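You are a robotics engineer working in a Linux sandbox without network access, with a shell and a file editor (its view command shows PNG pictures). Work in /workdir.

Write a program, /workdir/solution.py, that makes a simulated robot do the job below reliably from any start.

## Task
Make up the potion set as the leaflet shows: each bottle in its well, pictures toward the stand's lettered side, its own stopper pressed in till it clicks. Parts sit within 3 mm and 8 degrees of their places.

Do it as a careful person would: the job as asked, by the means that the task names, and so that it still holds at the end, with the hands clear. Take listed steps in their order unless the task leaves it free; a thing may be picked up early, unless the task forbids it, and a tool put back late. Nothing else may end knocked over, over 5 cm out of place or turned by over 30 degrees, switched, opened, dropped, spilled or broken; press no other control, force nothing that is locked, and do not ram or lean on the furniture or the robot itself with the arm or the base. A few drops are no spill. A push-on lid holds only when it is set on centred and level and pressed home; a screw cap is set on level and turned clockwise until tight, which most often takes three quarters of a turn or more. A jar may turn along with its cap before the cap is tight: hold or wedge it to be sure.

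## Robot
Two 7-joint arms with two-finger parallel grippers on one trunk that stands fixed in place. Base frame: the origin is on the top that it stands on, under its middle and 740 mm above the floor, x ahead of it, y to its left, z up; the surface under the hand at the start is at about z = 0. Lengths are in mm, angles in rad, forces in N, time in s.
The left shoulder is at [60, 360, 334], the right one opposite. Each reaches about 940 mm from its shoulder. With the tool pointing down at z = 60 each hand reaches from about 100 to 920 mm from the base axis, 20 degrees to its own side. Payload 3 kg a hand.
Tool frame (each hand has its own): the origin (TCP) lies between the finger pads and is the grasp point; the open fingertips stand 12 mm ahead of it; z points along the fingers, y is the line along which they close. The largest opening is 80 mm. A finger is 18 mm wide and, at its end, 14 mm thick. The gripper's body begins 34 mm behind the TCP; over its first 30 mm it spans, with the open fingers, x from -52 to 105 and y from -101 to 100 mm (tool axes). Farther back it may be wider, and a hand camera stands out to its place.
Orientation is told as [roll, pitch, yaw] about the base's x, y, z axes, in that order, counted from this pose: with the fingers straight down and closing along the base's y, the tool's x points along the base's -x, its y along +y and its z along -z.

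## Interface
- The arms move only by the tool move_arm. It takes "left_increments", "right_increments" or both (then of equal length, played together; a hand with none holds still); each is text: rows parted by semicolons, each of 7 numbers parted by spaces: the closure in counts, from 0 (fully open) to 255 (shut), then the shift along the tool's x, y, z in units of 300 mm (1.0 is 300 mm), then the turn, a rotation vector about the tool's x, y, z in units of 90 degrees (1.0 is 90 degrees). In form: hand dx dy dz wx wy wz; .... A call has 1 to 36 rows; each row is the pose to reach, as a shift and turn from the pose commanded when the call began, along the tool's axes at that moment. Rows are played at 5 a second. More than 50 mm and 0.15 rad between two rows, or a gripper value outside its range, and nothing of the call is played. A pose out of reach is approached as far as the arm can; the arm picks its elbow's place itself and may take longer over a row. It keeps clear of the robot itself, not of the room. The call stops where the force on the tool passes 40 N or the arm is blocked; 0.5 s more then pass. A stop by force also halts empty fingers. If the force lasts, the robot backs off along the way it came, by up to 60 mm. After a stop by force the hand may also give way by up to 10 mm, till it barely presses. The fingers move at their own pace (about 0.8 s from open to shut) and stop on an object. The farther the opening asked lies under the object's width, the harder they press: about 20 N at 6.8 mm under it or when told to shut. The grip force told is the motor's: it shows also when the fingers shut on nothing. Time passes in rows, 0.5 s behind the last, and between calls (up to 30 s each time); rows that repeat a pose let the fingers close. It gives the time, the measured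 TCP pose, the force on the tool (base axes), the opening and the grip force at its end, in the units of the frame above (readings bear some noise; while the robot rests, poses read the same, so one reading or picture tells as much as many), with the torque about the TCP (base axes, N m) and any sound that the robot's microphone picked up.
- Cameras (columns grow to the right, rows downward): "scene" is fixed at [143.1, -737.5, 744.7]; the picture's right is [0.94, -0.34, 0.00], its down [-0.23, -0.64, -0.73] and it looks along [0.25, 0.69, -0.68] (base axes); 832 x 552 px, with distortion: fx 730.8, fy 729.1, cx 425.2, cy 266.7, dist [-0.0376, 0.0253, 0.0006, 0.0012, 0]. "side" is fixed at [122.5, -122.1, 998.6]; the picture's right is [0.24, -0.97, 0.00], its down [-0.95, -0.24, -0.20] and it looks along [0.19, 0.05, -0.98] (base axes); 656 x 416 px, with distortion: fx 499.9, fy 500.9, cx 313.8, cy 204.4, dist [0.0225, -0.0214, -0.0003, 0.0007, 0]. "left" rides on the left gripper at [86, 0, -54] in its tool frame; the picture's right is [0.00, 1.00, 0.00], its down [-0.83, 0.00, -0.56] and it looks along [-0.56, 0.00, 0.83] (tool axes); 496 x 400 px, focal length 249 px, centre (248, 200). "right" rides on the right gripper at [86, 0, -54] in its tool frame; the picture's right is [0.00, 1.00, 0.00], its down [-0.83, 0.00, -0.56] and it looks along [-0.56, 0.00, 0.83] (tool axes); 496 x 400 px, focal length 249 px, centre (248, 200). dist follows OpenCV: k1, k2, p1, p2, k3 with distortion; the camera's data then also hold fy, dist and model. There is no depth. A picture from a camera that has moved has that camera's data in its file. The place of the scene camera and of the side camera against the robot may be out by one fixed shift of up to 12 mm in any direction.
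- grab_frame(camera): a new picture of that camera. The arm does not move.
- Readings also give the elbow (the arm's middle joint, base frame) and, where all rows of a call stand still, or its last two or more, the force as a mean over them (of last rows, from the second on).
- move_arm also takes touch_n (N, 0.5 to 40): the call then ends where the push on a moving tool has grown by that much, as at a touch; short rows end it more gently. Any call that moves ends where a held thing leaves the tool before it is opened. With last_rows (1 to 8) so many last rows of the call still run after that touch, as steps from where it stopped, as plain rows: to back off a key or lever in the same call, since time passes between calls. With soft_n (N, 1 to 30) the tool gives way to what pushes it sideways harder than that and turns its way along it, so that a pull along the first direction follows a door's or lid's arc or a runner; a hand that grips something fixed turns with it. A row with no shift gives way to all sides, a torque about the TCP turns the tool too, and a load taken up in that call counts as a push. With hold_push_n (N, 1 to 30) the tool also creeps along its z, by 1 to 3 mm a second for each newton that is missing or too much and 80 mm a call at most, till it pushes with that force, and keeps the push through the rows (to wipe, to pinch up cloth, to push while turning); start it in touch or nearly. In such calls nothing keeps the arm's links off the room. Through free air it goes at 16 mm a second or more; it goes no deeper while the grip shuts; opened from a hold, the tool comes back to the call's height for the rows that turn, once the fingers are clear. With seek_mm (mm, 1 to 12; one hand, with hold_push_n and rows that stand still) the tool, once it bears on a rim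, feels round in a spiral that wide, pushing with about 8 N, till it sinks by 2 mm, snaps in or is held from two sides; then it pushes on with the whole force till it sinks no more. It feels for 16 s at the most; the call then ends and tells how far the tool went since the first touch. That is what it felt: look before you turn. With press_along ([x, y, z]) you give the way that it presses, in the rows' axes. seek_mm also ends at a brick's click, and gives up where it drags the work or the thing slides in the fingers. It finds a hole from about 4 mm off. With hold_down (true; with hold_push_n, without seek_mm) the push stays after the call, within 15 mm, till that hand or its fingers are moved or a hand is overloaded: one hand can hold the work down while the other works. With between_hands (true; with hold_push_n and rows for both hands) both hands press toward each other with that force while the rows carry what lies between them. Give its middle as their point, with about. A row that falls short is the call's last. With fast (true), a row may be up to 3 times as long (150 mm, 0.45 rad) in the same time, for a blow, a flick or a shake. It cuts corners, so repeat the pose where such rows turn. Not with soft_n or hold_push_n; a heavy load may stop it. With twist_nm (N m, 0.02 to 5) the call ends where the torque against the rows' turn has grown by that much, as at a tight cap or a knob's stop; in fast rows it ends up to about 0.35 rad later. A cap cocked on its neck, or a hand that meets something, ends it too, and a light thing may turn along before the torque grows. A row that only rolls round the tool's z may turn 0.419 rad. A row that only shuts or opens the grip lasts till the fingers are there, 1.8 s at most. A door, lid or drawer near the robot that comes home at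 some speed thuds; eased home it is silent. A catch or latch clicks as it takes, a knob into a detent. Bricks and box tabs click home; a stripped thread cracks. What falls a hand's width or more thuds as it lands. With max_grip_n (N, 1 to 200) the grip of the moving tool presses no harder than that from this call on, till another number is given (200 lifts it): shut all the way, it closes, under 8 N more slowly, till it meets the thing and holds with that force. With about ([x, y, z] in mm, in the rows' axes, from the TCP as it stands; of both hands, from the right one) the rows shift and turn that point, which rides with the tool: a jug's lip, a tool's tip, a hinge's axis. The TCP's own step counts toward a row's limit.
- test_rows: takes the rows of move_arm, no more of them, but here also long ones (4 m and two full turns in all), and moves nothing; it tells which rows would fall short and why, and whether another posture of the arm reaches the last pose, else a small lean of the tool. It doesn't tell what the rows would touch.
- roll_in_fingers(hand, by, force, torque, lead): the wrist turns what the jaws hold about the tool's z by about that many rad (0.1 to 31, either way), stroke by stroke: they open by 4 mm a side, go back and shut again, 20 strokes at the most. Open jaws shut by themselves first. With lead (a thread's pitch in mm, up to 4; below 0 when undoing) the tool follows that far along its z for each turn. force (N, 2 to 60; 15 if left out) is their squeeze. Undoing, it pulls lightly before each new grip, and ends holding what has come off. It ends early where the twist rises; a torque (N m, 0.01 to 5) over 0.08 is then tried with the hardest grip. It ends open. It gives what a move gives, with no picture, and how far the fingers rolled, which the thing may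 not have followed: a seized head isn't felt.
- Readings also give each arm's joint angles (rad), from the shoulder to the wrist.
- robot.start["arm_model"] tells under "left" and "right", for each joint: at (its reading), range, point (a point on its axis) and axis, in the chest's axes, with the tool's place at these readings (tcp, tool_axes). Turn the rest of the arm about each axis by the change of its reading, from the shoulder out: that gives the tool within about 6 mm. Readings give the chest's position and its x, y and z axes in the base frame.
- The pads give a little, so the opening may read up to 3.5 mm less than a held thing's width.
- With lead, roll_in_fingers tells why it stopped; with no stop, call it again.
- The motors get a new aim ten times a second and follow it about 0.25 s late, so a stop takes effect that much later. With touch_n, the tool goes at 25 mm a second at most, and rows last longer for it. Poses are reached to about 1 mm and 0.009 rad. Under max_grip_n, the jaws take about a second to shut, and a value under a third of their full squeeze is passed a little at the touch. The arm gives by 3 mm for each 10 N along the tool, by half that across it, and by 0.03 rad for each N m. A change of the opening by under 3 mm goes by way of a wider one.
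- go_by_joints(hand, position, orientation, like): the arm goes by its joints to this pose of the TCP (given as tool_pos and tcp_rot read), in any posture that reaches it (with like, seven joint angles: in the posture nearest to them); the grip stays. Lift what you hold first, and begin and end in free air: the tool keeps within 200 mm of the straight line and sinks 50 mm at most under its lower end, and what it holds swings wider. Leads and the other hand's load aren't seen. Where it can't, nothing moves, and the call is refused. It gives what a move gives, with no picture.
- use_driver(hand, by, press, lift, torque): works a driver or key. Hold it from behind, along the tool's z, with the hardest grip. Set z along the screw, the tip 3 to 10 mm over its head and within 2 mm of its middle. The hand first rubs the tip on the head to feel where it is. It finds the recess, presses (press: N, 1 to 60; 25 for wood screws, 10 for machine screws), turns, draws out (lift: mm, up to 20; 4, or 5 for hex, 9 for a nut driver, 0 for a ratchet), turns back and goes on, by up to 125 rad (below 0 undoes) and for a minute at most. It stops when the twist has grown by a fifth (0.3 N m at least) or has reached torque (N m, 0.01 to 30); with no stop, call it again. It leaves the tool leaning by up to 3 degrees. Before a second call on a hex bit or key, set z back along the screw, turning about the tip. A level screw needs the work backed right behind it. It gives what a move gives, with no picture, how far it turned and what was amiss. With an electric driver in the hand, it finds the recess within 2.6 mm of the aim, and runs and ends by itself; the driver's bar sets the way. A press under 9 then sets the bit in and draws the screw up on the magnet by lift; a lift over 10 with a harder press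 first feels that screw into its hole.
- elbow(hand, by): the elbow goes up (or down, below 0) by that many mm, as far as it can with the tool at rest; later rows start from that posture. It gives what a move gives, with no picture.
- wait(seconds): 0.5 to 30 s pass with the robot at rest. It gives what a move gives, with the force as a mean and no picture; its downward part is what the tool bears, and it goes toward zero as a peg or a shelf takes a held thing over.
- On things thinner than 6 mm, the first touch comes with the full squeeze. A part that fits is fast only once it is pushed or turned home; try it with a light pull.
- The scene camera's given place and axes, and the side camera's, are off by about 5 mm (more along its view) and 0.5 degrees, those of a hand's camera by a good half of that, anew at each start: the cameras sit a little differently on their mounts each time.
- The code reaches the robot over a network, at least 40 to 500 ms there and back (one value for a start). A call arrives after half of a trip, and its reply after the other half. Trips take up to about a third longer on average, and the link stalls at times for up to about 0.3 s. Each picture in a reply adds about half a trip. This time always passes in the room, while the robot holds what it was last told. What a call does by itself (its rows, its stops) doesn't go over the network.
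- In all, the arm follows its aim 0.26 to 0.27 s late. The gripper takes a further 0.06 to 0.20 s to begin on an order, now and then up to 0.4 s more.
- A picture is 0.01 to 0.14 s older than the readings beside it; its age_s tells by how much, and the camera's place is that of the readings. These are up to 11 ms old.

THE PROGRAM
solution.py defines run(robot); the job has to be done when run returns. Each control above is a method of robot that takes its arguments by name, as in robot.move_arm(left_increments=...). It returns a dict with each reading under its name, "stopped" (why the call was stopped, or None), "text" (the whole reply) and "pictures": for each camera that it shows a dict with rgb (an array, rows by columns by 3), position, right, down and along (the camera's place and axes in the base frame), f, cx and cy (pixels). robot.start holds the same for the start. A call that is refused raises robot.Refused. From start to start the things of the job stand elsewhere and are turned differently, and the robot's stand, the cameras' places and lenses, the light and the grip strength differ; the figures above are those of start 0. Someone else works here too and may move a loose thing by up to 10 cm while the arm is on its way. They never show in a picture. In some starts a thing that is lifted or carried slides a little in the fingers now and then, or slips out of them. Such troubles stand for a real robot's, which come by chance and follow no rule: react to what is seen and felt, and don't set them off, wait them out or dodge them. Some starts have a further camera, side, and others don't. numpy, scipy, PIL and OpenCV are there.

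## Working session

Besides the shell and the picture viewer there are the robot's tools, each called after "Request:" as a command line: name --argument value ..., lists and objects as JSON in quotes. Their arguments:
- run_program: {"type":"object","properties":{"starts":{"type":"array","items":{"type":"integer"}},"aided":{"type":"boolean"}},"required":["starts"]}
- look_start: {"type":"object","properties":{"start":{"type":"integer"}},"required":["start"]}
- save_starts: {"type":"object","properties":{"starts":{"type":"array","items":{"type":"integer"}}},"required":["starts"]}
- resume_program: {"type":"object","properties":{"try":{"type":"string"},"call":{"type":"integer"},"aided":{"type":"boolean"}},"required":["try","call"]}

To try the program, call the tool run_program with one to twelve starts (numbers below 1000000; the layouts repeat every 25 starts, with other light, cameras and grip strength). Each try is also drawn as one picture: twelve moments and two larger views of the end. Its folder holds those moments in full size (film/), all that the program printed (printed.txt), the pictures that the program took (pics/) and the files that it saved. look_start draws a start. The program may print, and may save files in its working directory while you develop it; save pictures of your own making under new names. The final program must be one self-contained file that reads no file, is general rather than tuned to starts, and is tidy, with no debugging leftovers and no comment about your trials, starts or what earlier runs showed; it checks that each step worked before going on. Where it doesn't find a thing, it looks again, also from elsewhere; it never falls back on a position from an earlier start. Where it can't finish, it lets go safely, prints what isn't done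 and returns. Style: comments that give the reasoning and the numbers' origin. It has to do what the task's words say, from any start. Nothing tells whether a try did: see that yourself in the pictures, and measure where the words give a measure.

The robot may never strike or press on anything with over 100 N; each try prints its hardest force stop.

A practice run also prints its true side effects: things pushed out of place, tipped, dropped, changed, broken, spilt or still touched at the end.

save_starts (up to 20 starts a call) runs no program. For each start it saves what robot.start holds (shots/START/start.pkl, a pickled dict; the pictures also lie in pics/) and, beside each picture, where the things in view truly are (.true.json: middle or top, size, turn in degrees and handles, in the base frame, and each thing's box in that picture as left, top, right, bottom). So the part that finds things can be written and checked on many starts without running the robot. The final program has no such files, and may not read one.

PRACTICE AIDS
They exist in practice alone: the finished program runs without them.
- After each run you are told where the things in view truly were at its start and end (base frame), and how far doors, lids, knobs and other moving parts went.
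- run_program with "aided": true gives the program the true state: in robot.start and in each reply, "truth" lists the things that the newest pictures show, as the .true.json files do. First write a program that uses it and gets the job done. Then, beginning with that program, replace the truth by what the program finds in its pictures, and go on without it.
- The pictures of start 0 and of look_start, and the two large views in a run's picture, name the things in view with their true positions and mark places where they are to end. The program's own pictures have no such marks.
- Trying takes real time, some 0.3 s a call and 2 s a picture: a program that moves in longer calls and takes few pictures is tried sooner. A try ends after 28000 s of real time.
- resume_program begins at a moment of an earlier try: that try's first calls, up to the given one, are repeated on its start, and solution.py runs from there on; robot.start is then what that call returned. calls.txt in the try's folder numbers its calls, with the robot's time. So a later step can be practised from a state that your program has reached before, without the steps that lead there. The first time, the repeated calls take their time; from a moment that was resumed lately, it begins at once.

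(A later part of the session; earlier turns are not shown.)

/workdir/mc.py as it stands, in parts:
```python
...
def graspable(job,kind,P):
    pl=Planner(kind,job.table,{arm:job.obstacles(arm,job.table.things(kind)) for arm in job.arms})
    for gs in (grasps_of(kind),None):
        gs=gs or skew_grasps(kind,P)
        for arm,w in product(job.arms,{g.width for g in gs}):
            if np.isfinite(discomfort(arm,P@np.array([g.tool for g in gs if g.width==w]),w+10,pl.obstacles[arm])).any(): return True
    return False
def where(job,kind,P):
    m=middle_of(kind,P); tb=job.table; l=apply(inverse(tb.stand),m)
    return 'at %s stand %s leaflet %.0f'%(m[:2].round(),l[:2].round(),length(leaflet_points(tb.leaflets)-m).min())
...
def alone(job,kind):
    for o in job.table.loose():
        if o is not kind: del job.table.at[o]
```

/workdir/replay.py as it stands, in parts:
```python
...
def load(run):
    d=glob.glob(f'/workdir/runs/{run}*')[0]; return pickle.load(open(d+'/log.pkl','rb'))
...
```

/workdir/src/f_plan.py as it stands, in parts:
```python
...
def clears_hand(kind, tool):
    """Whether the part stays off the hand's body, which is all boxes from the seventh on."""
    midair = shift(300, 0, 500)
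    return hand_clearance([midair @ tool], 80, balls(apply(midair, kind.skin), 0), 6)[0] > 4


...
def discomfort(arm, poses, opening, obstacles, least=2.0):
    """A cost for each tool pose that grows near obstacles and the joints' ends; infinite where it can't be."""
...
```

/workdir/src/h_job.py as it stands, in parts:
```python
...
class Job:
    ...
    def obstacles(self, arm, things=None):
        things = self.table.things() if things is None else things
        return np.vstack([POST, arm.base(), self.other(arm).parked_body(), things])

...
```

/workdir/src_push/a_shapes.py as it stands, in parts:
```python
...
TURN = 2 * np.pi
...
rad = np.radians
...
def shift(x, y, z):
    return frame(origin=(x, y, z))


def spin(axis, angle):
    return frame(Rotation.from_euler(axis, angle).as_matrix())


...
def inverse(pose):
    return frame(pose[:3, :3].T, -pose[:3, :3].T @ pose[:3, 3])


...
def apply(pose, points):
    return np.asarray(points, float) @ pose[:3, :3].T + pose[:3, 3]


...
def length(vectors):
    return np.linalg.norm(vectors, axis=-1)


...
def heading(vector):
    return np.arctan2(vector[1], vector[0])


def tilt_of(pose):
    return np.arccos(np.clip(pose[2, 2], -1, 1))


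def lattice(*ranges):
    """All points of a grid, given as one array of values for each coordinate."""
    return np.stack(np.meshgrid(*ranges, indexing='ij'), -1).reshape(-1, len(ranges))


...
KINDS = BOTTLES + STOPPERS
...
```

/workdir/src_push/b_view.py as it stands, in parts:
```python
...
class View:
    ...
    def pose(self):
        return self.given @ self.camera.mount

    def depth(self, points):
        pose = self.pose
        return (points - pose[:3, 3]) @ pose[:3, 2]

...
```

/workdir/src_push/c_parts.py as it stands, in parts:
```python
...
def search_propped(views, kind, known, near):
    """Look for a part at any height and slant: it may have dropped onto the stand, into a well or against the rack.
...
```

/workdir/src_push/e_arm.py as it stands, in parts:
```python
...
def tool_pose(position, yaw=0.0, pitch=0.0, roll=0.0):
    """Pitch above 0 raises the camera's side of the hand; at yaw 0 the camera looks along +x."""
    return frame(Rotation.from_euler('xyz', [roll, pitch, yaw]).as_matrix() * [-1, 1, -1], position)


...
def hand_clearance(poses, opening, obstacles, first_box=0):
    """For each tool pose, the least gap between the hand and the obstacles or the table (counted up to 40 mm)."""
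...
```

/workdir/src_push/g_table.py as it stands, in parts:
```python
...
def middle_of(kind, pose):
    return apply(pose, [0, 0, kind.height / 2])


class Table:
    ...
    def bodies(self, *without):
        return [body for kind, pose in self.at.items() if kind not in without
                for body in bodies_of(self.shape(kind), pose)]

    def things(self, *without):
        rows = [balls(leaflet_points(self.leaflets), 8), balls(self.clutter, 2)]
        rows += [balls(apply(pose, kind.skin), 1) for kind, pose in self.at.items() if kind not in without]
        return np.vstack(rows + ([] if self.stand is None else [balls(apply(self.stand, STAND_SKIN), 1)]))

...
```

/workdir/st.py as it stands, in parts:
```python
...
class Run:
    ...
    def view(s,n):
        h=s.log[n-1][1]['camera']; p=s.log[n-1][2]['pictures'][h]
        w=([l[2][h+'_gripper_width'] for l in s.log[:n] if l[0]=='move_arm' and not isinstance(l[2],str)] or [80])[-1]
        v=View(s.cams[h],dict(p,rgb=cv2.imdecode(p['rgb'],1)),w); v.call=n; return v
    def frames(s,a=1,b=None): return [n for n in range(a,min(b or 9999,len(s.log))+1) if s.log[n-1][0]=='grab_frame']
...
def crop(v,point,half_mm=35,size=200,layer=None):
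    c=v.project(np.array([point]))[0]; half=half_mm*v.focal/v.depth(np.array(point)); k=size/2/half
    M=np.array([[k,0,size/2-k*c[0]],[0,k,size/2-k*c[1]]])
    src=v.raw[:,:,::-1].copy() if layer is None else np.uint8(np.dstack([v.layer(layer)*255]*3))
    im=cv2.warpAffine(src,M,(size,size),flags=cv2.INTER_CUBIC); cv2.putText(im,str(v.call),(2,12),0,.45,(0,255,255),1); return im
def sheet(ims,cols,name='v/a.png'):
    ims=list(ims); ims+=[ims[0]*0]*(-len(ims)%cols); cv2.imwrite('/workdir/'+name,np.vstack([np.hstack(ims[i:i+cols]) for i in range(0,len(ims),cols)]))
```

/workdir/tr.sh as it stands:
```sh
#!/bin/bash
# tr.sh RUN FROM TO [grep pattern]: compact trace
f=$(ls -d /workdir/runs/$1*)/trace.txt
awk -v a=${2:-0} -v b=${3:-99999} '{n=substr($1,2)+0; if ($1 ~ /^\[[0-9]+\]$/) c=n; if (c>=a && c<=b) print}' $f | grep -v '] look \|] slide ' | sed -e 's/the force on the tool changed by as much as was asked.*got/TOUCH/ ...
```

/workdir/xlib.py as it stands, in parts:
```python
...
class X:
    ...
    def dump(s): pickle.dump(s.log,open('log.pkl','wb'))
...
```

Request:
run_program --starts '[10002,10004,10007,10012,10017,10020]'

```text
start 10002: the program ran to its end; ended at 1813 s after 1108 calls; force stops 0; side effects: none; picture: runs/052_start10002/film.png
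truly, at the start (base frame, mm): potion stand middle [414.0, -194.0, 10.0], turned -107.0 degrees; round potion bottle middle [140.0, 117.0, 35.0], turned 53.0 degrees; square potion bottle middle [473.0, 104.0, 35.0], turned 165.0 degrees; six-sided potion bottle middle [391.0, 46.0, 35.0], turned -166.0 degrees; oval potion bottle middle [315.0, 103.0, 35.0], turned 84.0 degrees; toadstool stopper middle [247.0, 111.0, 20.0], turned 148.0 degrees; pumpkin stopper middle [298.0, -65.0, 21.0], turned 125.0 degrees; crystal stopper middle [262.0, -317.0, 10.0], turned 71.0 degrees; eyeball stopper middle [330.0, -353.0, 20.0], turned 132.0 degrees; leaflet middle [661.0, -87.0, 133.0], turned -91.0 degrees; leaflet middle [645.0, 383.0, 133.0], turned -90.0 degrees; ghost shade middle [396.0, 253.0, 48.0], turned -100.0 degrees
truly, at the end (base frame, mm): potion stand middle [412.0, -196.0, 10.0], turned -107.0 degrees; round potion bottle middle [420.0, -170.0, 39.0], turned -110.0 degrees; square potion bottle middle [388.0, -277.0, 39.0], turned -107.0 degrees; six-sided potion bottle middle [436.0, -117.0, 39.0], turned -107.0 degrees; oval potion bottle middle [403.0, -224.0, 39.0], turned -106.0 degrees; toadstool stopper middle [420.0, -170.0, 85.0], turned 142.0 degrees; pumpkin stopper middle [388.0, -277.0, 86.0], turned -39.0 degrees; crystal stopper middle [436.0, -117.0, 90.0], turned -128.0 degrees; eyeball stopper middle [403.0, -224.0, 85.0], turned 128.0 degrees
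Setback: TEST let the six-sided bottle go.
Setback: TEST let the round bottle go.
Setback: the oval bottle slipped from the fingers.
Setback: the square bottle slipped from the fingers.
Setback: the square bottle slipped from the fingers.
Setback: TEST let the crystal stopper go.
Setback: the crystal stopper is not where it was.
Setback: TEST let the pumpkin stopper go.
The potion set is made up.
calls 1108 real 1594 s ['524752']

start 10004: the program ran to its end; ended at 1152 s after 713 calls; force stops 0; side effects: none; picture: runs/052_start10004/film.png
truly, at the start (base frame, mm): potion stand middle [421.0, -220.0, 10.0], turned 72.0 degrees; round potion bottle middle [255.0, 43.0, 35.0], turned -102.0 degrees; square potion bottle middle [458.0, 125.0, 35.0], turned -101.0 degrees; six-sided potion bottle middle [348.0, 161.0, 35.0], turned 137.0 degrees; oval potion bottle middle [433.0, 37.0, 35.0], turned -84.0 degrees; toadstool stopper middle [188.0, -198.0, 20.0], turned -111.0 degrees; pumpkin stopper middle [158.0, 39.0, 21.0], turned -101.0 degrees; crystal stopper middle [301.0, -39.0, 25.0], turned -19.0 degrees; eyeball stopper middle [317.0, -103.0, 20.0], turned -151.0 degrees; leaflet middle [668.0, -61.0, 133.0], turned -89.0 degrees; ghost shade middle [396.0, 253.0, 48.0], turned -100.0 degrees; leaflet middle [645.0, 383.0, 133.0], turned -90.0 degrees
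truly, at the end (base frame, mm): potion stand middle [421.0, -220.0, 10.0], turned 73.0 degrees; round potion bottle middle [413.0, -247.0, 39.0], turned 73.0 degrees; square potion bottle middle [446.0, -140.0, 39.0], turned 73.0 degrees; six-sided potion bottle middle [396.0, -301.0, 39.0], turned 73.0 degrees; oval potion bottle middle [429.0, -193.0, 39.0], turned 70.0 degrees; toadstool stopper middle [413.0, -247.0, 85.0], turned -27.0 degrees; pumpkin stopper middle [446.0, -140.0, 86.0], turned -43.0 degrees; crystal stopper middle [396.0, -301.0, 90.0], turned -17.0 degrees; eyeball stopper middle [429.0, -193.0, 85.0], turned -138.0 degrees
Setback: TEST let the oval bottle go.
Setback: the oval bottle is not where it was.
Setback: TEST let the square bottle go.
Setback: the square bottle is not to be seen.
Setback: TEST let the crystal stopper go.
Setback: TEST let the toadstool stopper go.
The potion set is made up.
calls 713 real 951 s ['473156']

start 10007: the program ran to its end; ended at 2822 s after 1425 calls; force stops 0; side effects: none; picture: runs/052_start10007/film.png
truly, at the start (base frame, mm): potion stand middle [287.0, -55.0, 10.0], turned -85.0 degrees; round potion bottle middle [459.0, 190.0, 35.0], turned -30.0 degrees; square potion bottle middle [167.0, 23.0, 35.0], turned 138.0 degrees; six-sided potion bottle middle [116.0, 122.0, 35.0], turned 4.0 degrees; oval potion bottle middle [147.0, -248.0, 35.0], turned -101.0 degrees; toadstool stopper middle [362.0, -22.0, 20.0], turned 123.0 degrees; pumpkin stopper middle [358.0, 188.0, 21.0], turned -149.0 degrees; crystal stopper middle [146.0, -107.0, 25.0], turned -150.0 degrees; eyeball stopper middle [101.0, -60.0, 20.0], turned 108.0 degrees; leaflet middle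 [566.0, -148.0, 133.0], turned -84.0 degrees; leaflet middle [595.0, 433.0, 133.0], turned -90.0 degrees; ghost shade middle [346.0, 303.0, 48.0], turned -100.0 degrees
truly, at the end (base frame, mm): potion stand middle [288.0, -56.0, 10.0], turned -85.0 degrees; round potion bottle middle [285.0, -27.0, 39.0], turned -86.0 degrees; square potion bottle middle [295.0, -140.0, 39.0], turned -85.0 degrees; six-sided potion bottle middle [280.0, 28.0, 39.0], turned -85.0 degrees; oval potion bottle middle [290.0, -84.0, 39.0], turned -87.0 degrees; toadstool stopper middle [285.0, -27.0, 85.0], turned 68.0 degrees; pumpkin stopper middle [306.0, -111.0, 32.0], turned 125.0 degrees; crystal stopper middle [280.0, 28.0, 90.0], turned -145.0 degrees; eyeball stopper middle [290.0, -84.0, 85.0], turned 72.0 degrees
Setback: the six-sided bottle slipped from the fingers.
Setback: the round bottle slipped from the fingers.
Setback: TEST let the oval bottle go.
Setback: TEST let the square bottle go.
Setback: the square bottle is not to be seen.
Setback: there is no way to take the square bottle.
Setback: there is no way to take the square bottle.
Setback: there is no way to take the square bottle.
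Setback: there is no way to take the square bottle.
Setback: there is no way to take the square bottle.
Setback: there is no way to take the square bottle.
Setback: there is no way to take the square bottle.
Setback: TEST let the eyeball stopper go.
Setback: TEST let the pumpkin stopper go.
Setback: there is no way to take the pumpkin stopper.
Setback: there is no way to take the pumpkin stopper.
Setback: there is no way to take the pumpkin stopper.
Not in place: pumpkin stopper.
calls 1425 real 2353 s ['466392']

start 10012: the program ran to its end; ended at 1223 s after 737 calls; force stops 0; side effects: none; picture: runs/052_start10012/film.png
truly, at the start (base frame, mm): potion stand middle [425.0, -216.0, 10.0], turned -79.0 degrees; round potion bottle middle [436.0, 97.0, 35.0], turned 10.0 degrees; square potion bottle middle [495.0, 89.0, 35.0], turned 162.0 degrees; six-sided potion bottle middle [330.0, -29.0, 35.0], turned 80.0 degrees; oval potion bottle middle [143.0, -42.0, 35.0], turned -47.0 degrees; toadstool stopper middle [336.0, -192.0, 20.0], turned -108.0 degrees; pumpkin stopper middle [368.0, 168.0, 21.0], turned -90.0 degrees; crystal stopper middle [266.0, -7.0, 25.0], turned -44.0 degrees; eyeball stopper middle [237.0, 78.0, 20.0], turned 14.0 degrees; leaflet middle [662.0, -136.0, 133.0], turned -85.0 degrees; leaflet middle [645.0, 383.0, 133.0], turned -90.0 degrees; ghost shade middle [396.0, 253.0, 48.0], turned -100.0 degrees
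truly, at the end (base frame, mm): potion stand middle [426.0, -219.0, 10.0], turned -79.0 degrees; round potion bottle middle [421.0, -192.0, 39.0], turned -78.0 degrees; square potion bottle middle [443.0, -301.0, 39.0], turned -79.0 degrees; six-sided potion bottle middle [410.0, -136.0, 39.0], turned -79.0 degrees; oval potion bottle middle [432.0, -246.0, 39.0], turned -76.0 degrees; toadstool stopper middle [421.0, -192.0, 85.0], turned 107.0 degrees; pumpkin stopper middle [443.0, -301.0, 86.0], turned -64.0 degrees; crystal stopper middle [410.0, -136.0, 90.0], turned -144.0 degrees; eyeball stopper middle [432.0, -246.0, 85.0], turned -116.0 degrees
Setback: TEST let the square bottle go.
Setback: TEST let the crystal stopper go.
Setback: TEST let the toadstool stopper go.
Setback: TEST let the eyeball stopper go.
The potion set is made up.
calls 737 real 976 s ['440908']

start 10017: the program ran to its end; ended at 2367 s after 1676 calls; force stops 0; side effects: none; picture: runs/052_start10017/film.png
truly, at the start (base frame, mm): potion stand middle [368.0, -78.0, 10.0], turned 20.0 degrees; round potion bottle middle [234.0, 33.0, 35.0], turned 156.0 degrees; square potion bottle middle [111.0, -150.0, 35.0], turned -173.0 degrees; six-sided potion bottle middle [355.0, 78.0, 35.0], turned 62.0 degrees; oval potion bottle middle [334.0, 193.0, 35.0], turned 16.0 degrees; toadstool stopper middle [92.0, 56.0, 20.0], turned 79.0 degrees; pumpkin stopper middle [388.0, -211.0, 21.0], turned -138.0 degrees; crystal stopper middle [325.0, -270.0, 25.0], turned -96.0 degrees; eyeball stopper middle [41.0, -145.0, 20.0], turned -122.0 degrees; leaflet middle [606.0, -123.0, 133.0], turned -91.0 degrees; ghost shade middle [346.0, 303.0, 48.0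], turned -100.0 degrees; leaflet middle [595.0, 433.0, 133.0], turned -90.0 degrees
truly, at the end (base frame, mm): potion stand middle [369.0, -75.0, 10.0], turned 20.0 degrees; round potion bottle middle [343.0, -85.0, 39.0], turned 20.0 degrees; square potion bottle middle [448.0, -46.0, 39.0], turned 20.0 degrees; six-sided potion bottle middle [290.0, -105.0, 39.0], turned 21.0 degrees; oval potion bottle middle [395.0, -65.0, 39.0], turned 20.0 degrees; toadstool stopper middle [343.0, -85.0, 85.0], turned 84.0 degrees; pumpkin stopper middle [453.0, -100.0, 12.0], turned -99.0 degrees; crystal stopper middle [291.0, -105.0, 90.0], turned -99.0 degrees; eyeball stopper middle [395.0, -65.0, 85.0], turned -147.0 degrees
Setback: TEST let the six-sided bottle go.
Setback: the six-sided bottle slid in the fingers.
Setback: the six-sided bottle slid in the fingers.
Setback: TEST let the round bottle go.
Setback: TEST let the oval bottle go.
Setback: the square bottle slipped from the fingers.
Setback: the square bottle slipped from the fingers.
Setback: TEST let the pumpkin stopper go.
Setback: there is no way to take the pumpkin stopper.
Setback: there is no way to take the pumpkin stopper.
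Setback: there is no way to take the pumpkin stopper.
Setback: there is no way to take the pumpkin stopper.
Setback: there is no way to take the pumpkin stopper.
Setback: there is no way to take the pumpkin stopper.
Setback: there is no way to take the pumpkin stopper.
Setback: there is no way to take the pumpkin stopper.
Setback: there is no way to take the pumpkin stopper.
Setback: there is no way to take the pumpkin stopper.
Setback: there is no way to take the pumpkin stopper.
Not in place: pumpkin stopper.
calls 1676 real 2094 s ['488588']

start 10020: the program ran to its end; ended at 1224 s after 864 calls; force stops 0; side effects: none; picture: runs/052_start10020/film.png
truly, at the start (base frame, mm): potion stand middle [351.0, -250.0, 10.0], turned 100.0 degrees; round potion bottle middle [366.0, -96.0, 35.0], turned 78.0 degrees; square potion bottle middle [266.0, -39.0, 35.0], turned 180.0 degrees; six-sided potion bottle middle [477.0, -138.0, 35.0], turned -160.0 degrees; oval potion bottle middle [406.0, -405.0, 35.0], turned 143.0 degrees; toadstool stopper middle [156.0, -229.0, 20.0], turned 98.0 degrees; pumpkin stopper middle [349.0, 18.0, 21.0], turned 167.0 degrees; crystal stopper middle [214.0, -29.0, 25.0], turned 74.0 degrees; eyeball stopper middle [105.0, -187.0, 20.0], turned 124.0 degrees; ghost shade middle [396.0, 153.0, 48.0], turned -100.0 degrees; leaflet middle [622.0, -269.0, 133.0], turned -90.0 degrees; leaflet middle [645.0, 283.0, 133.0], turned -90.0 degrees; witch hat middle [281.0, 168.0, 23.0], turned -90.0 degrees; night light base middle [361.0, 283.0, 15.0], turned -90.0 degrees
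truly, at the end (base frame, mm): potion stand middle [351.0, -250.0, 10.0], turned 100.0 degrees; round potion bottle middle [355.0, -278.0, 39.0], turned 100.0 degrees; square potion bottle middle [335.0, -168.0, 39.0], turned 100.0 degrees; six-sided potion bottle middle [366.0, -332.0, 39.0], turned 100.0 degrees; oval potion bottle middle [346.0, -223.0, 39.0], turned 100.0 degrees; toadstool stopper middle [355.0, -278.0, 85.0], turned 78.0 degrees; pumpkin stopper middle [335.0, -168.0, 86.0], turned 163.0 degrees; crystal stopper middle [366.0, -332.0, 90.0], turned 71.0 degrees; eyeball stopper middle [346.0, -223.0, 85.0], turned 149.0 degrees
Setback: TEST let the six-sided bottle go.
Setback: TEST let the round bottle go.
Setback: TEST let the oval bottle go.
Setback: the oval bottle is not where it was.
Setback: TEST let the toadstool stopper go.
Setback: the toadstool stopper is not where it was.
The potion set is made up.
calls 864 real 1243 s ['501704']
```

```bash
cd /workdir && cp final_v4.py solution.py
```

```text
(no output)
```

```bash
cd /workdir && cat pv.py | head -30; sed -n 20,60p st.py; W=170 ./tr.sh 052_start10007 1270 1425 'pumpkin|SETBACK' | tail -22; echo; W=170 ./tr.sh 052_start10017 1000 1676 'pumpkin|SETBACK' | sed -n '/TEST/,$p' | head -16
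```

```text
"""views from a run's pics folder (unaided runs)"""
exec(open('/workdir/st.py').read())
import json,os
def pics(run):
    d=glob.glob(f'/workdir/runs/{run}*')[0]
    names=sorted((int(os.path.basename(f).split('_')[0]),f) for f in glob.glob(d+'/pics/*.png') if not os.path.basename(f).startswith('000'))
    calls=[l.split() for l in open(d+'/calls.txt') if 'grab_frame' in l]
    return [(int(c[0]),float(c[1]),f) for c,(n,f) in zip(calls,names)]
CAMS={'left':Camera(),'right':Camera()}
def pview(f,opening=80):
    p=json.load(open(f[:-3]+'json')); p['rgb']=cv2.imread(f)[:,:,::-1].copy()
    return View(CAMS['left' if 'left' in f else 'right'],p,opening)
def calibrated(ps):
    vs=[pview(f) for c,t,f in ps[:16]]
    for cam in CAMS.values(): balance(cam,[v for v in vs[:10] if v.camera is cam])
    table=Table(); table.leaflets=find_leaflets(vs[:10]); table.take_stand(vs[:10])
    for more in (vs[10:13],vs[13:16]):
        cam=more[0].camera; cam.calibrated=True
        stand,a,b=fit_stand([v for v in vs[:10] if v.camera is cam]+more,table.stand,(7,4,2,1.5),(),cam); table.move_stand(stand); print('cal',a,b)
    return table
        job=Job(r); tb=job.table; K={k.name:k for k in KINDS}
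        for a in job.arms:
            a.camera=s.cams[a.side]; a.reading=[l[2] for l in s.log[:c] if l[0] in('move_arm','go_by_joints') and not isinstance(l[2],str)][-1]
        tb.stand,tb.leaflets,tb.clutter=st['stand'],st['leaflets'],st['clutter']
        tb.at={K[k]:p for k,p in st['at'].items()}; tb.sure={K[k] for k in st['sure']}; tb.seated={K[k] for k in st['seated']}
        job.arm=[a for a in job.arms if a.side==st['arm']][0]; job.call=c
        return job
def crop(v,point,half_mm=35,size=200,layer=None):
    c=v.project(np.array([point]))[0]; half=half_mm*v.focal/v.depth(np.array(point)); k=size/2/half
    M=np.array([[k,0,size/2-k*c[0]],[0,k,size/2-k*c[1]]])
    src=v.raw[:,:,::-1].copy() if layer is None else np.uint8(np.dstack([v.layer(layer)*255]*3))
    im=cv2.warpAffine(src,M,(size,size),flags=cv2.INTER_CUBIC); cv2.putText(im,str(v.call),(2,12),0,.45,(0,255,255),1); return im
def sheet(ims,cols,name='v/a.png'):
    ims=list(ims); ims+=[ims[0]*0]*(-len(ims)%cols); cv2.imwrite('/workdir/'+name,np.vstack([np.hstack(ims[i:i+cols]) for i in range(0,len(ims),cols)]))
[1271] fit_part pumpkin stopper [357.66 188.65 -0. ] yaw -0.0 tilt 0.0 support 0.69
[1273] fit_part pumpkin stopper [357.88 188.45 -0. ] yaw -0.0 tilt 0.0 support 0.60
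[1276] >> place pumpkin stopper 
[1278] SETBACK TEST let the pumpkin stopper go
[1325] search_part pumpkin stopper [ 308.96 -109.55 0. ] yaw -0.0 tilt 0.0 score 0.37
[1325] == bring pumpkin stopper {'aside': False}
[1325] SETBACK there is no way to take the pumpkin stopper
[1372] search_part pumpkin stopper [ 308.9 -110.74 0. ] yaw 0.0 tilt 0.0 score 0.37
[1372] == bring pumpkin stopper {'aside': False}
[1372] SETBACK there is no way to take the pumpkin stopper
[1419] search_part pumpkin stopper [ 308.52 -109.98 0. ] yaw -0.0 tilt 0.0 score 0.37
[1419] == bring pumpkin stopper {'aside': False}
[1419] SETBACK there is no way to take the pumpkin stopper
```

```bash
cd /workdir && W=170 ./tr.sh 052_start10017 0 1676 'pumpkin|SETBACK' | sed -n '/let the pumpkin/,$p' | head -24; cat > t116.py <<'E'
exec(open('st.py').read())
ims=[]
r=Run('052_start10007'); p=[306,-111,32]
for n in r.frames(1278,1326):
    v=r.view(n); ims.append(crop(v,p,55,220))
r=Run('052_start10017'); p=[453,-100,12]
n0=[int(l[1:l.index(']')]) for l in open(r.dir+'/trace.txt') if 'let the pumpkin' in l][0]
fr=[n for n in r.frames(n0,n0+200) if 0<r.view(n).depth(np.array(p))<300][:5]
for n in fr: ims.append(crop(r.view(n),p,70,220))
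sheet(ims,5)
E
python3 t116.py; grep -n "def search_propped" -A48 src/c_parts.py
```

```text
[977] SETBACK TEST let the pumpkin stopper go
[1024] search_part pumpkin stopper [ 437.5 -114.68 8.08] yaw 41.6 tilt 79.8 score 0.51
[1024] == bring pumpkin stopper {'aside': False}
[1024] >> find pumpkin stopper
[1032] search_part pumpkin stopper [ 437.17 -114.22 7.71] yaw 40.1 tilt 78.9 score 0.53
[1032] search_propped pumpkin stopper [ 437.37 -113.74 6.59] yaw 55.7 tilt 75.3 score 0.54
[1036] search_part pumpkin stopper [ 437.32 -114.19 7.43] yaw 40.6 tilt 78.7 score 0.62
[1036] search_propped pumpkin stopper [ 437.29 -114.19 7.34] yaw 41.7 tilt 78.6 score 0.62
[1040] search_part pumpkin stopper [ 437.31 -114.18 7.71] yaw 40.6 tilt 79.2 score 0.64
[1040] search_propped pumpkin stopper [ 437.31 -114.16 7.56] yaw 42.9 tilt 78.9 score 0.64
[1040] SETBACK there is no way to take the pumpkin stopper
[1087] search_part pumpkin stopper [ 437.51 -114.79 7.9 ] yaw 41.6 tilt 79.8 score 0.52
[1087] == bring pumpkin stopper {'aside': False}
[1087] >> find pumpkin stopper
[1095] search_part pumpkin stopper [ 437.82 -113.79 8.04] yaw 41.1 tilt 79.6 score 0.65
[1095] search_propped pumpkin stopper [ 437.74 -113.81 8.18] yaw 41.7 tilt 81.8 score 0.66
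[1099] search_part pumpkin stopper [ 437.6 -114.09 7.78] yaw 41.2 tilt 79.6 score 0.64
[1099] search_propped pumpkin stopper [ 437.56 -114.07 7.69] yaw 41.5 tilt 79.6 score 0.64
[1103] search_part pumpkin stopper [ 437.69 -114.13 7.82] yaw 41.1 tilt 79.4 score 0.64
[1103] search_propped pumpkin stopper [ 437.64 -114.12 7.79] yaw 42.9 tilt 79.4 score 0.65
[1103] SETBACK there is no way to take the pumpkin stopper
[1150] search_part pumpkin stopper [ 437.5 -114.42 7.74] yaw 41.1 tilt 79.4 score 0.52
[1150] == bring pumpkin stopper {'aside': False}
[1150] >> find pumpkin stopper
260:def search_propped(views, kind, known, near):
261-    """Look for a part at any height and slant: it may have dropped onto the stand, into a well or against the rack.
262-
263-    This takes close pictures from several sides.  Gives its pose and likeness, or None and 0.
264-    """
265-    masks = [view.free(known) for view in views]
266-    ranges = [near[0] + np.arange(-110, 111, 5), near[1] + np.arange(-110, 111, 5), np.arange(0, 111, 5)]
267-    points, guesses = lattice(*ranges), []
268-    slants = [np.eye(4)] + [spin('z', yaw) @ spin('y', tilt) @ spin('z', -kind.flats[0] if kind.flats else 0)
269-                            for tilt in rad([30, 60, 90, 120, 150]) for yaw in YAWS]
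270-    head = ('green', 38) if kind.colour == 'white' else (kind.colour, kind.mark)
271-    for colour, height in [head] + [('cork', 13)] * (not kind.is_bottle):
272-        share, seen = vote(views, colour, points, masks)
273-        space = (share * seen / (seen + 1)).reshape([len(values) for values in ranges])
274-        space = ndimage.gaussian_filter(space, 1.3) - ndimage.gaussian_filter(space, 5.0)
275-        tops = np.flatnonzero((space == ndimage.maximum_filter(space, 5)) & (space > 0.08))
276-        for point in points[tops[np.argsort(-space.flat[tops])[:3]]]:
277-            poses = [shift(*point) @ slant @ shift(0, 0, -height) for slant in slants]
278-            scored = sorted(((likeness(views, masks, kind, pose), pose) for pose in poses), key=score_of, reverse=True)
279-            guesses += scored[:3]
280-    fits = []
281-    for _, start in sorted(guesses, key=score_of, reverse=True)[:4]:
282-        start = climb(views, masks, kind, start, (0, 1, 2, 4, 5))
283-        for roll in rad([0, 45, 90, 135] if kind.flats else [0]):
284-            pose = start @ spin('z', roll)
285-            pose, support = fit_part(views, kind, pose, (10, 10, 10, 0.3, 0.3, 0.3 if kind.turns else 1e-6),
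286-                                     pose @ shift(0, 0, kind.mark), (10, 7, 4, 2, 1), known)
287-            if tilt_of(pose) < 0.1:  # then it stands on something level
288-                foot = apply(pose, [0, 0, kind.mark]) - kind.mark * UP
289-                pose = shift(*foot) @ spin('z', heading(pose[:, 0]))
290-            # Nothing sinks into the table, a bottle does not come to rest on its neck, and one picture has no depth.
291-            possible = apply(pose, kind.corners)[:, 2].min() > -2 and not (kind.is_bottle and tilt_of(pose) > rad(130))
292-            if possible and vote(views, kind.colour, apply(pose, [[0, 0, kind.mark]]), masks)[1][0] > 1:
293-                fits.append((pose, support))
294-    return best_of(views, masks, kind, fits)
295-
296-
297-def search_well(views, kind, known, well):
298-    """Look for a bottle in its own well, which hides its foot: seated, or jammed at a slant.
299-
300-    Gives its pose and likeness.
301-    """
302-    shape = SUNK[kind]
303-    fits = [refit(views, shape, well, known)]
304-    for yaw in YAWS[::3]:
305-        start = well @ shift(0, 0, WELL_DEPTH) @ spin('z', yaw) @ spin('y', 0.3) @ spin('z', -yaw) @ shift(0, 0, -8)
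306-        pose, support = fit_part(views, shape, start, (3, 3, 3, 0.15, 0.15, 1e-6), hiders=known)
307-        if tilt_of(pose) > 0.15:
308-            fits.append((pose, support - 0.3))  # with more freedom a fit always gets a little better
```

View /workdir/v/a.png

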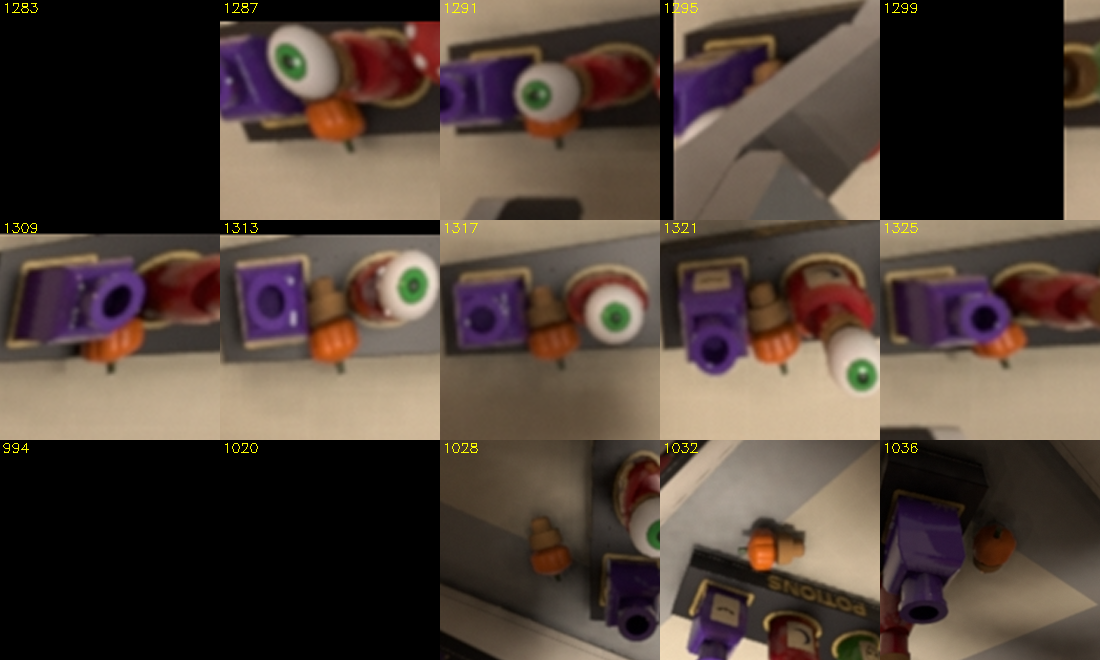

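```bash
cd /workdir && sed -n '/^class Kind/,$p' src/a_shapes.py | grep -v '^$' | cut -c1-130 | head -75; cat >> mc.py <<'E'
_case2=case
def case(seed):
    if seed>=-1: return _case2(seed)
    k=KINDS[7]
    if seed==-2:
        job=Run('052_start10017').job(1024); job.table.at[k]=shift(437.3,-114.2,7.7)@spin('z',rad(41))@spin('y',rad(79.3))
    else:
        r=Run('052_start10007'); job=r.job(1325)
        if not os.path.exists('v/10007p.pkl'):
            P,s=search_propped([r.view(n) for n in (1287,1313,1317,1321)],k,job.table.bodies(k),np.array([309,-110,20.])); print('propped',s,P[:3,3],np.degrees(tilt_of(P)),middle_of(k,P)); pickle.dump(P,open('v/10007p.pkl','wb'))
        job.table.at[k]=pickle.load(open('v/10007p.pkl','rb'))
    return job,k,True,''
E
cat > t117.py <<'E'
exec(open('mc.py').read())
def thorough(kind,pose,gap):
    out=[]
    hs=(kind.mark,10,45,62) if kind.is_bottle else (kind.mark,13,4)
    for h,yaw,pitch,roll,aside in lattice(hs,np.arange(24)*TURN/24,rad(np.arange(-40,71,10)),rad([-20,-10,0,10,20]),(-6,0,6)):
        T=tool_pose(apply(pose,[0,0,h]),yaw+heading(pose[:,2]),pitch,roll)@shift(aside,0,-3)
        x,y,z=apply(inverse(T)@pose,kind.skin).T; y=y[np.abs(x)<9+gap]
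        w=4*np.ceil(np.ptp(y)/4)
        if w+2*gap>80: continue
        T=T@shift(0,(y.min()+y.max())/2,0)
        low=T[2,3]+12*T[2,2]-9*abs(T[2,0])-(w/2+gap+14)*abs(T[2,1])
        back=max(0,(2-low)/-T[2,2])
        if back>7: continue
        out.append((T@shift(0,0,-back),w,(int(h),*np.degrees([yaw,pitch,roll]).round().astype(int).tolist(),int(aside),int(back+3),int(w))))
    return out
for seed in [-1,-2,-3,474,548,554,217,137][int(sys.argv[1])::2]:
    job,kind,touched,f=case(seed); tb=job.table; P=tb.at[kind]; alone(job,kind)
    print(seed,kind.name,where(job,kind,P),'now',graspable(job,kind,P))
    for gap in (3,):
        t0=time.time(); G=thorough(kind,P,gap); res=[]
        obs=job.obstacles(job.arms[0],tb.things(kind)); obs=obs[length(obs[:,:3]-P[:3,3])<330]
        for w in {g[1] for g in G}:
            gs=[g for g in G if g[1]==w]; c=hand_clearance([g[0] for g in gs],w+2*gap,obs)
            res+=[(ci,g) for ci,g in zip(c,gs) if ci>-1]
        res.sort(key=lambda r:-r[0]); res=[r for r in res[:300] if clears_hand(kind,inverse(P)@r[1][0])]
        if res:
            ok=np.any([np.isfinite(discomfort(a,np.array([r[1][0] for r in res]),0,job.obstacles(a,tb.things(kind)),-3)) for a in job.arms],0); res=[r for r,o in zip(res,ok) if o]
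        print('  gap',gap,len(G),len(res),'%.0fs'%(time.time()-t0),[(round(float(c),1),g[2]) for c,g in res[:4]],'noroll',[(round(float(c),1),g[2]) for c,g in res if g[2][3]==0][:2],flush=True)
E
(OMP_NUM_THREADS=1 python3 t117.py 0 > v/a0.txt 2>&1 &  OMP_NUM_THREADS=1 python3 t117.py 1 > v/a1.txt 2>&1; wait); cat v/a0.txt v/a1.txt
```

```text
class Kind:
    name: str
    colour: str
    pieces: list
    mark: float        # height of the middle of the coloured body or head
    flats: tuple = ()  # directions in which a bottle has faces for the pads
    rests: tuple = ()  # tilts at which it can lie on the table
    def __post_init__(self):
        self.corners = np.vstack([piece.corners for piece in self.pieces])
        self.height = self.corners[:, 2].max()
        self.is_bottle = self.height > 60
        self.turns = bool(self.flats) or self.colour == 'cyan'  # whether its outline shows a turn about its axis
        self.signs = ('green', 'cork') if self.colour == 'white' else (self.colour,)  # what tells it from the table
        self.skin = np.vstack([piece.ring(z)[::max(1, len(piece.section) // 12)] for piece in self.pieces
                               for z in np.r_[piece.profile[0][0]:piece.profile[-1][0]:7, piece.profile[-1][0]]])
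def bottle(name, colour, section, flats):
    return Kind(name + ' bottle', colour,
                [Piece(colour, section, [(0, 0.88), (1.9, 1), (47.5, 1), (51, 0.94), (54.5, 0.8)]),
                 Piece(colour, CIRCLE, [(54, 8.9), (67, 8.9)]),
                 Piece(colour, CIRCLE, [(67, 10.25), (70.1, 10.25)])],
                25, tuple(rad(flats)), (rad(90),))
def stopper(name, colour, head, mark, rests):
    return Kind(name + ' stopper', colour,
                [Piece('cork', CIRCLE, [(0, 4.5), (2, 6.3), (9, 6.3)]),
                 Piece('cork', CIRCLE, [(9.4, 10.2), (17.3, 10.2), (18.3, 9.2)])] + head,
                mark, rests=tuple(rad(rests)))
# In the order of the leaflet's steps, which is also that of the wells.
BOTTLES = [bottle('six-sided', 'orange', polygon(6, 18.5), range(30, 360, 60)),
           bottle('round', 'green', polygon(32, 16), ()),
           bottle('oval', 'red', polygon(32, 19, 12.5), (90, 270)),
           bottle('square', 'purple', polygon(4, 15 * 2 ** 0.5, first=TURN / 8), range(0, 360, 90))]
STOPPERS = [
    stopper('crystal', 'cyan', [Piece('cyan', polygon(6), [(18.3, 7.5), (36, 10.3), (49.3, 0.3)])], 31, (94,)),
    stopper('toadstool', 'red',
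            [Piece('white', CIRCLE, [(18.3, 5.5), (27.9, 4.5)]),
             Piece('red', CIRCLE, [(27.9, 12.9), (30.8, 13), (36, 9.2), (38.3, 5.5), (39.5, 1)])], 30, (82, 135)),
    stopper('eyeball', 'white',
            [Piece('white', CIRCLE, [(28.4 - 11.5 * np.cos(a), 11.5 * np.sin(a)) for a in np.linspace(0.5, 2.5, 10)]),
             Piece('green', CIRCLE, [(37.7, 6), (39.4, 3.3), (40, 1)])], 28.4, (88,)),
    stopper('pumpkin', 'orange',
            [Piece('orange', CIRCLE,
                   [(18.3, 9), (19, 11.2), (22, 12.1), (26, 12.4), (30, 12.3), (33.5, 10.5), (35, 4)]),
             Piece('stem', polygon(8), [(35, 1.8), (42, 1.8)])], 26, (80, 134))]
KINDS = BOTTLES + STOPPERS
PARTNER = dict(zip(STOPPERS, BOTTLES))  # the bottle that the leaflet shows under each stopper
STAND_TOP, WELL_DEPTH, PLUG_LENGTH = 20.0, 16.0, 9.0
STAND_OUTLINE = np.array([(-114, -22), (-70, -33), (114, -24), (114, 24), (-70, 33), (-114, 22)], float)
WELLS = [shift(x, 0, 4) for x in (-84, -28, 28, 84)]  # a seated bottle in the stand's frame
SEAT = shift(0, 0, 61)                                # a seated stopper in its bottle's frame
def sunk(kind):
    """What shows of a seated part: a bottle stands 16 mm deep in its well, and a stopper's plug is hidden."""
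    body = kind.pieces[0]
    shown = [replace(body, profile=[(STAND_TOP - 4.5, 1)] + body.profile[2:])] if kind.is_bottle else []
    return replace(kind, pieces=shown + kind.pieces[1:])
SUNK = {kind: sunk(kind) for kind in KINDS}
# The post between the arms has a flat bracket, here in slices, which reaches out over the table.
BRACKET = [lattice([x, x + 24], [-26, 26], [88, 106]) for x in range(-120, 72, 24)]
-1 crystal stopper at [452. -91.] stand [ 73. -41.] leaflet 59 now False
  gap 3 3572 0 10s [] noroll []
propped 0.5469597844119372 [ 285.71 -117.64   26.38] 77.2690238188793 [ 305.06 -110.93   31.01]
-3 pumpkin stopper at [ 305. -111.] stand [57. 13.] leaflet 168 now False
  gap 3 12960 0 31s [] noroll []
548 round bottle at [276. -61.] stand [-81.  47.] leaflet 238 now False
  gap 3 7242 94 8s [(4.5, (45, 300, 0, 10, -6, 7, 68)), (3.9, (62, 315, 40, 10, 6, 8, 68)), (3.9, (62, 300, 0, 10, 0, 9, 64)), (3.9, (45, 300, -10, 10, -6, 8, 68))] noroll [(0.3, (62, 135, -10, 0, 0, 3, 44)), (-0.3, (62, 315, 0, 0, 0, 3, 44))]
217 eyeball stopper at [518. 142.] stand [-315.  139.] leaflet 31 now False
  gap 3 4090 38 12s [(5.3, (4, 255, 20, 10, 0, 9, 40)), (4.7, (4, 195, 20, 0, -6, 8, 20)), (4.6, (4, 15, 0, 10, 6, 8, 20)), (4.0, (13, 210, 30, 10, 6, 8, 32))] noroll [(4.7, (4, 195, 20, 0, -6, 8, 20)), (1.9, (4, 15, -10, 0, 6, 5, 20))]
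-2 pumpkin stopper at [ 453. -101.] stand [ 69. -52.] leaflet 66 now False
  gap 3 3562 4 11s [(4.3, (26, 90, 0, -10, 6, 9, 44)), (4.3, (4, 90, 0, -10, 6, 9, 44)), (4.3, (13, 90, 0, -10, 6, 9, 44)), (0.4, (4, 75, 0, -10, 6, 9, 40))] noroll []
474 eyeball stopper at [413. -83.] stand [-80.  47.] leaflet 113 now False
  gap 3 4090 16 9s [(0.4, (28, 105, -10, 10, 6, 9, 40)), (0.4, (28, 105, -10, 0, 6, 5, 44)), (0.3, (4, 90, -10, -10, 6, 9, 44)), (0.2, (28, 120, 0, -10, 6, 9, 36))] noroll [(0.4, (28, 105, -10, 0, 6, 5, 44)), (0.0, (4, 90, -10, 0, 6, 5, 44))]
554 pumpkin stopper at [ 527. -114.] stand [106.  59.] leaflet 42 now False
  gap 3 3964 9 9s [(2.1, (4, 135, -20, -10, -6, 9, 32)), (1.8, (13, 330, 20, 10, 6, 9, 32)), (1.8, (13, 135, 0, -10, -6, 8, 36)), (1.7, (4, 135, -10, -10, -6, 9, 32))] noroll []
137 eyeball stopper at [447. -31.] stand [127. -10.] leaflet 80 now False
  gap 3 4090 14 10s [(2.3, (28, 285, 10, -10, 0, 8, 40)), (1.7, (28, 270, 20, -10, 6, 8, 44)), (1.5, (28, 270, 10, -10, 0, 9, 44)), (1.4, (28, 90, -20, 10, -6, 8, 44))] noroll [(1.1, (28, 120, -20, 0, 6, 7, 36)), (1.1, (28, 300, 20, 0, -6, 7, 36))]
```

```bash
cd /workdir && for r in runs/052_*; do echo $r; grep -h ' approach ' $r/trace.txt | grep 'final False' | awk '{printf "%s %s %s c%s w%s h%s; ", $1,$3,$5,$7,$11,$13}'; echo; done; W=190 ./tr.sh 052_start10017 0 420 'six-sided|SETBACK|in_hand' | sed -n '/let the six/,$p' | grep -v fit_part | head -24; echo;  W=150 ./tr.sh 052_start10007 0 1200 'bring|SETBACK|search_p.* square|approach' | sed -n '/let the square/,$p' | head -44 | awk 'NR<16 || /bring|approach/'
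```

```text
runs/052_start10002
[169] six-sided left c24.5 w37 h42; [518] square left c17.9 w30 h42; [597] square right c26.1 w40.0 h25; [636] square right c8.1 w30 h44; [727] crystal left c21.7 w20 h17; [809] crystal right c26.6 w24.0 h35; [834] crystal right c28.2 w40.0 h27; [1040] pumpkin right c26.9 w32.0 h24; 
runs/052_start10004

runs/052_start10007
[315] oval left c6.7 w25 h45; [619] crystal left c6.4 w21 h24; [1203] square left c11.8 w30 h44; 
runs/052_start10012
[369] crystal right c21.5 w20 h17; [642] eyeball left c29.3 w40.0 h22; 
runs/052_start10017
[163] six-sided right c16.1 w20 h71; [386] round right c7.6 w32 h44; [642] square left c23.5 w32.0 h24; [687] square right c8.6 w30 h44; [805] square right c9.1 w30 h44; 
runs/052_start10020
[271] round right c19.5 w32 h42; [310] round right c8.8 w32 h44; [467] oval right c39.5 w64.0 h26; [510] oval right c36.6 w40.0 h25; [535] oval right c41.9 w48.0 h24; [578] oval left c25.1 w20 h70; 
[97] SETBACK TEST let the six-sided bottle go
[144] search_part six-sided bottle [300.39 48.38 16.61] yaw 171.0 tilt 91.1 score 0.35
[144] == bring six-sided bottle {'aside': False}
[144] >> find six-sided bottle
[152] search_part six-sided bottle [291.1 -17.01 15.49] yaw -7.7 tilt 89.9 score 0.57
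[152] search_propped six-sided bottle None score 0.00
[156] search_part six-sided bottle [291.17 -16.99 15.41] yaw -7.1 tilt 89.3 score 0.56
[156] search_propped six-sided bottle None score 0.00
[160] search_part six-sided bottle [290.92 -17.01 15.52] yaw -7.8 tilt 89.7 score 0.60
[160] search_propped six-sided bottle None score 0.00
[163] approach six-sided bottle right cost 16.1 final False width 20 height 71 lean -50 goal [350. 60. 0.] yaw 150.0 tilt 0.0
[163] >> take six-sided bottle 
[173] in_hand belief [53.17 0.46 47.54] yaw -137.7 tilt 129.5 moved 1.8
[173] >> place six-sided bottle 
[177] in_hand belief [53.17 0.46 47.54] yaw -137.7 tilt 129.5 moved 0.0
[181] >> find six-sided bottle
[193] search_part six-sided bottle [348.96 60.7 -0. ] yaw 151.1 tilt 0.0 score 0.60
[193] search_propped six-sided bottle [349.12 60.32 -0.56] yaw -29.4 tilt 0.0 score 0.62
[193] == bring six-sided bottle {'aside': False}
[193] >> find_label six-sided bottle 
[193] label_evidence six-sided bottle best 300 ev 0.10 seen 0.11 (array([ 0. , 0. , 0. , 0.1 , -0.64, -0.97]), array([0. , 0. , 0. , 0.11, 0.64, 0.97]))
[197] label_evidence six-sided bottle best 300 ev 1.07 seen 1.07 (array([ 0. , 0. , -0.99, 1.07, -0.63, -0.96]), array([0. , 0. , 0.99, 1.07, 0.63, 0.96]))
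[200] approach six-sided bottle right cost 1.8 final True width 32 height 45 lean 10 goal [ 289.96 -106.26 4. ] yaw 19.8 tilt 0.0
[200] >> take six-sided bottle 

[429] SETBACK TEST let the square bottle go
[476] search_part square bottle [223.49 -70.12 15.71] yaw 91.3 tilt 89.6 score 0.40
[476] == bring square bottle {'aside': False}
[484] search_part square bottle [225.42 -69.26 15.3 ] yaw -97.6 tilt 90.6 score 0.42
[484] search_propped square bottle None score 0.00
[488] search_part square bottle [224.98 -69.12 15.48] yaw -84.9 tilt 89.8 score 0.39
[488] search_propped square bottle None score 0.00
[492] search_part square bottle [224.6 -69.39 17.31] yaw -85.3 tilt 89.9 score 0.35
[492] search_propped square bottle [239.69 -63.66 26.83] yaw 74.9 tilt 60.9 score 0.29
[496] search_part square bottle [227.5 -60.26 20.88] yaw -123.0 tilt 91.7 score 0.22
[496] search_propped square bottle [228.19 -48.91 23.84] yaw 65.2 tilt 63.9 score 0.30
[500] search_part square bottle [227.34 -71.64 15.31] yaw -109.0 tilt 90.0 score 0.22
[500] search_propped square bottle [278.97 -68.85 58.2 ] yaw -6.5 tilt 129.9 score 0.32
[500] SETBACK the square bottle is not to be seen
[547] search_part square bottle [223.21 -70.56 15.62] yaw 114.0 tilt 90.3 score 0.40
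[547] == bring square bottle {'aside': False}
[610] == bring crystal stopper {'aside': True}
[619] approach crystal stopper left cost 6.4 final False width 21 height 24 lean 10 goal [ 390. -240. 0.] yaw 0.0 tilt 0.0
[645] == bring square bottle {'aside': False}
[708] == bring square bottle {'aside': False}
```

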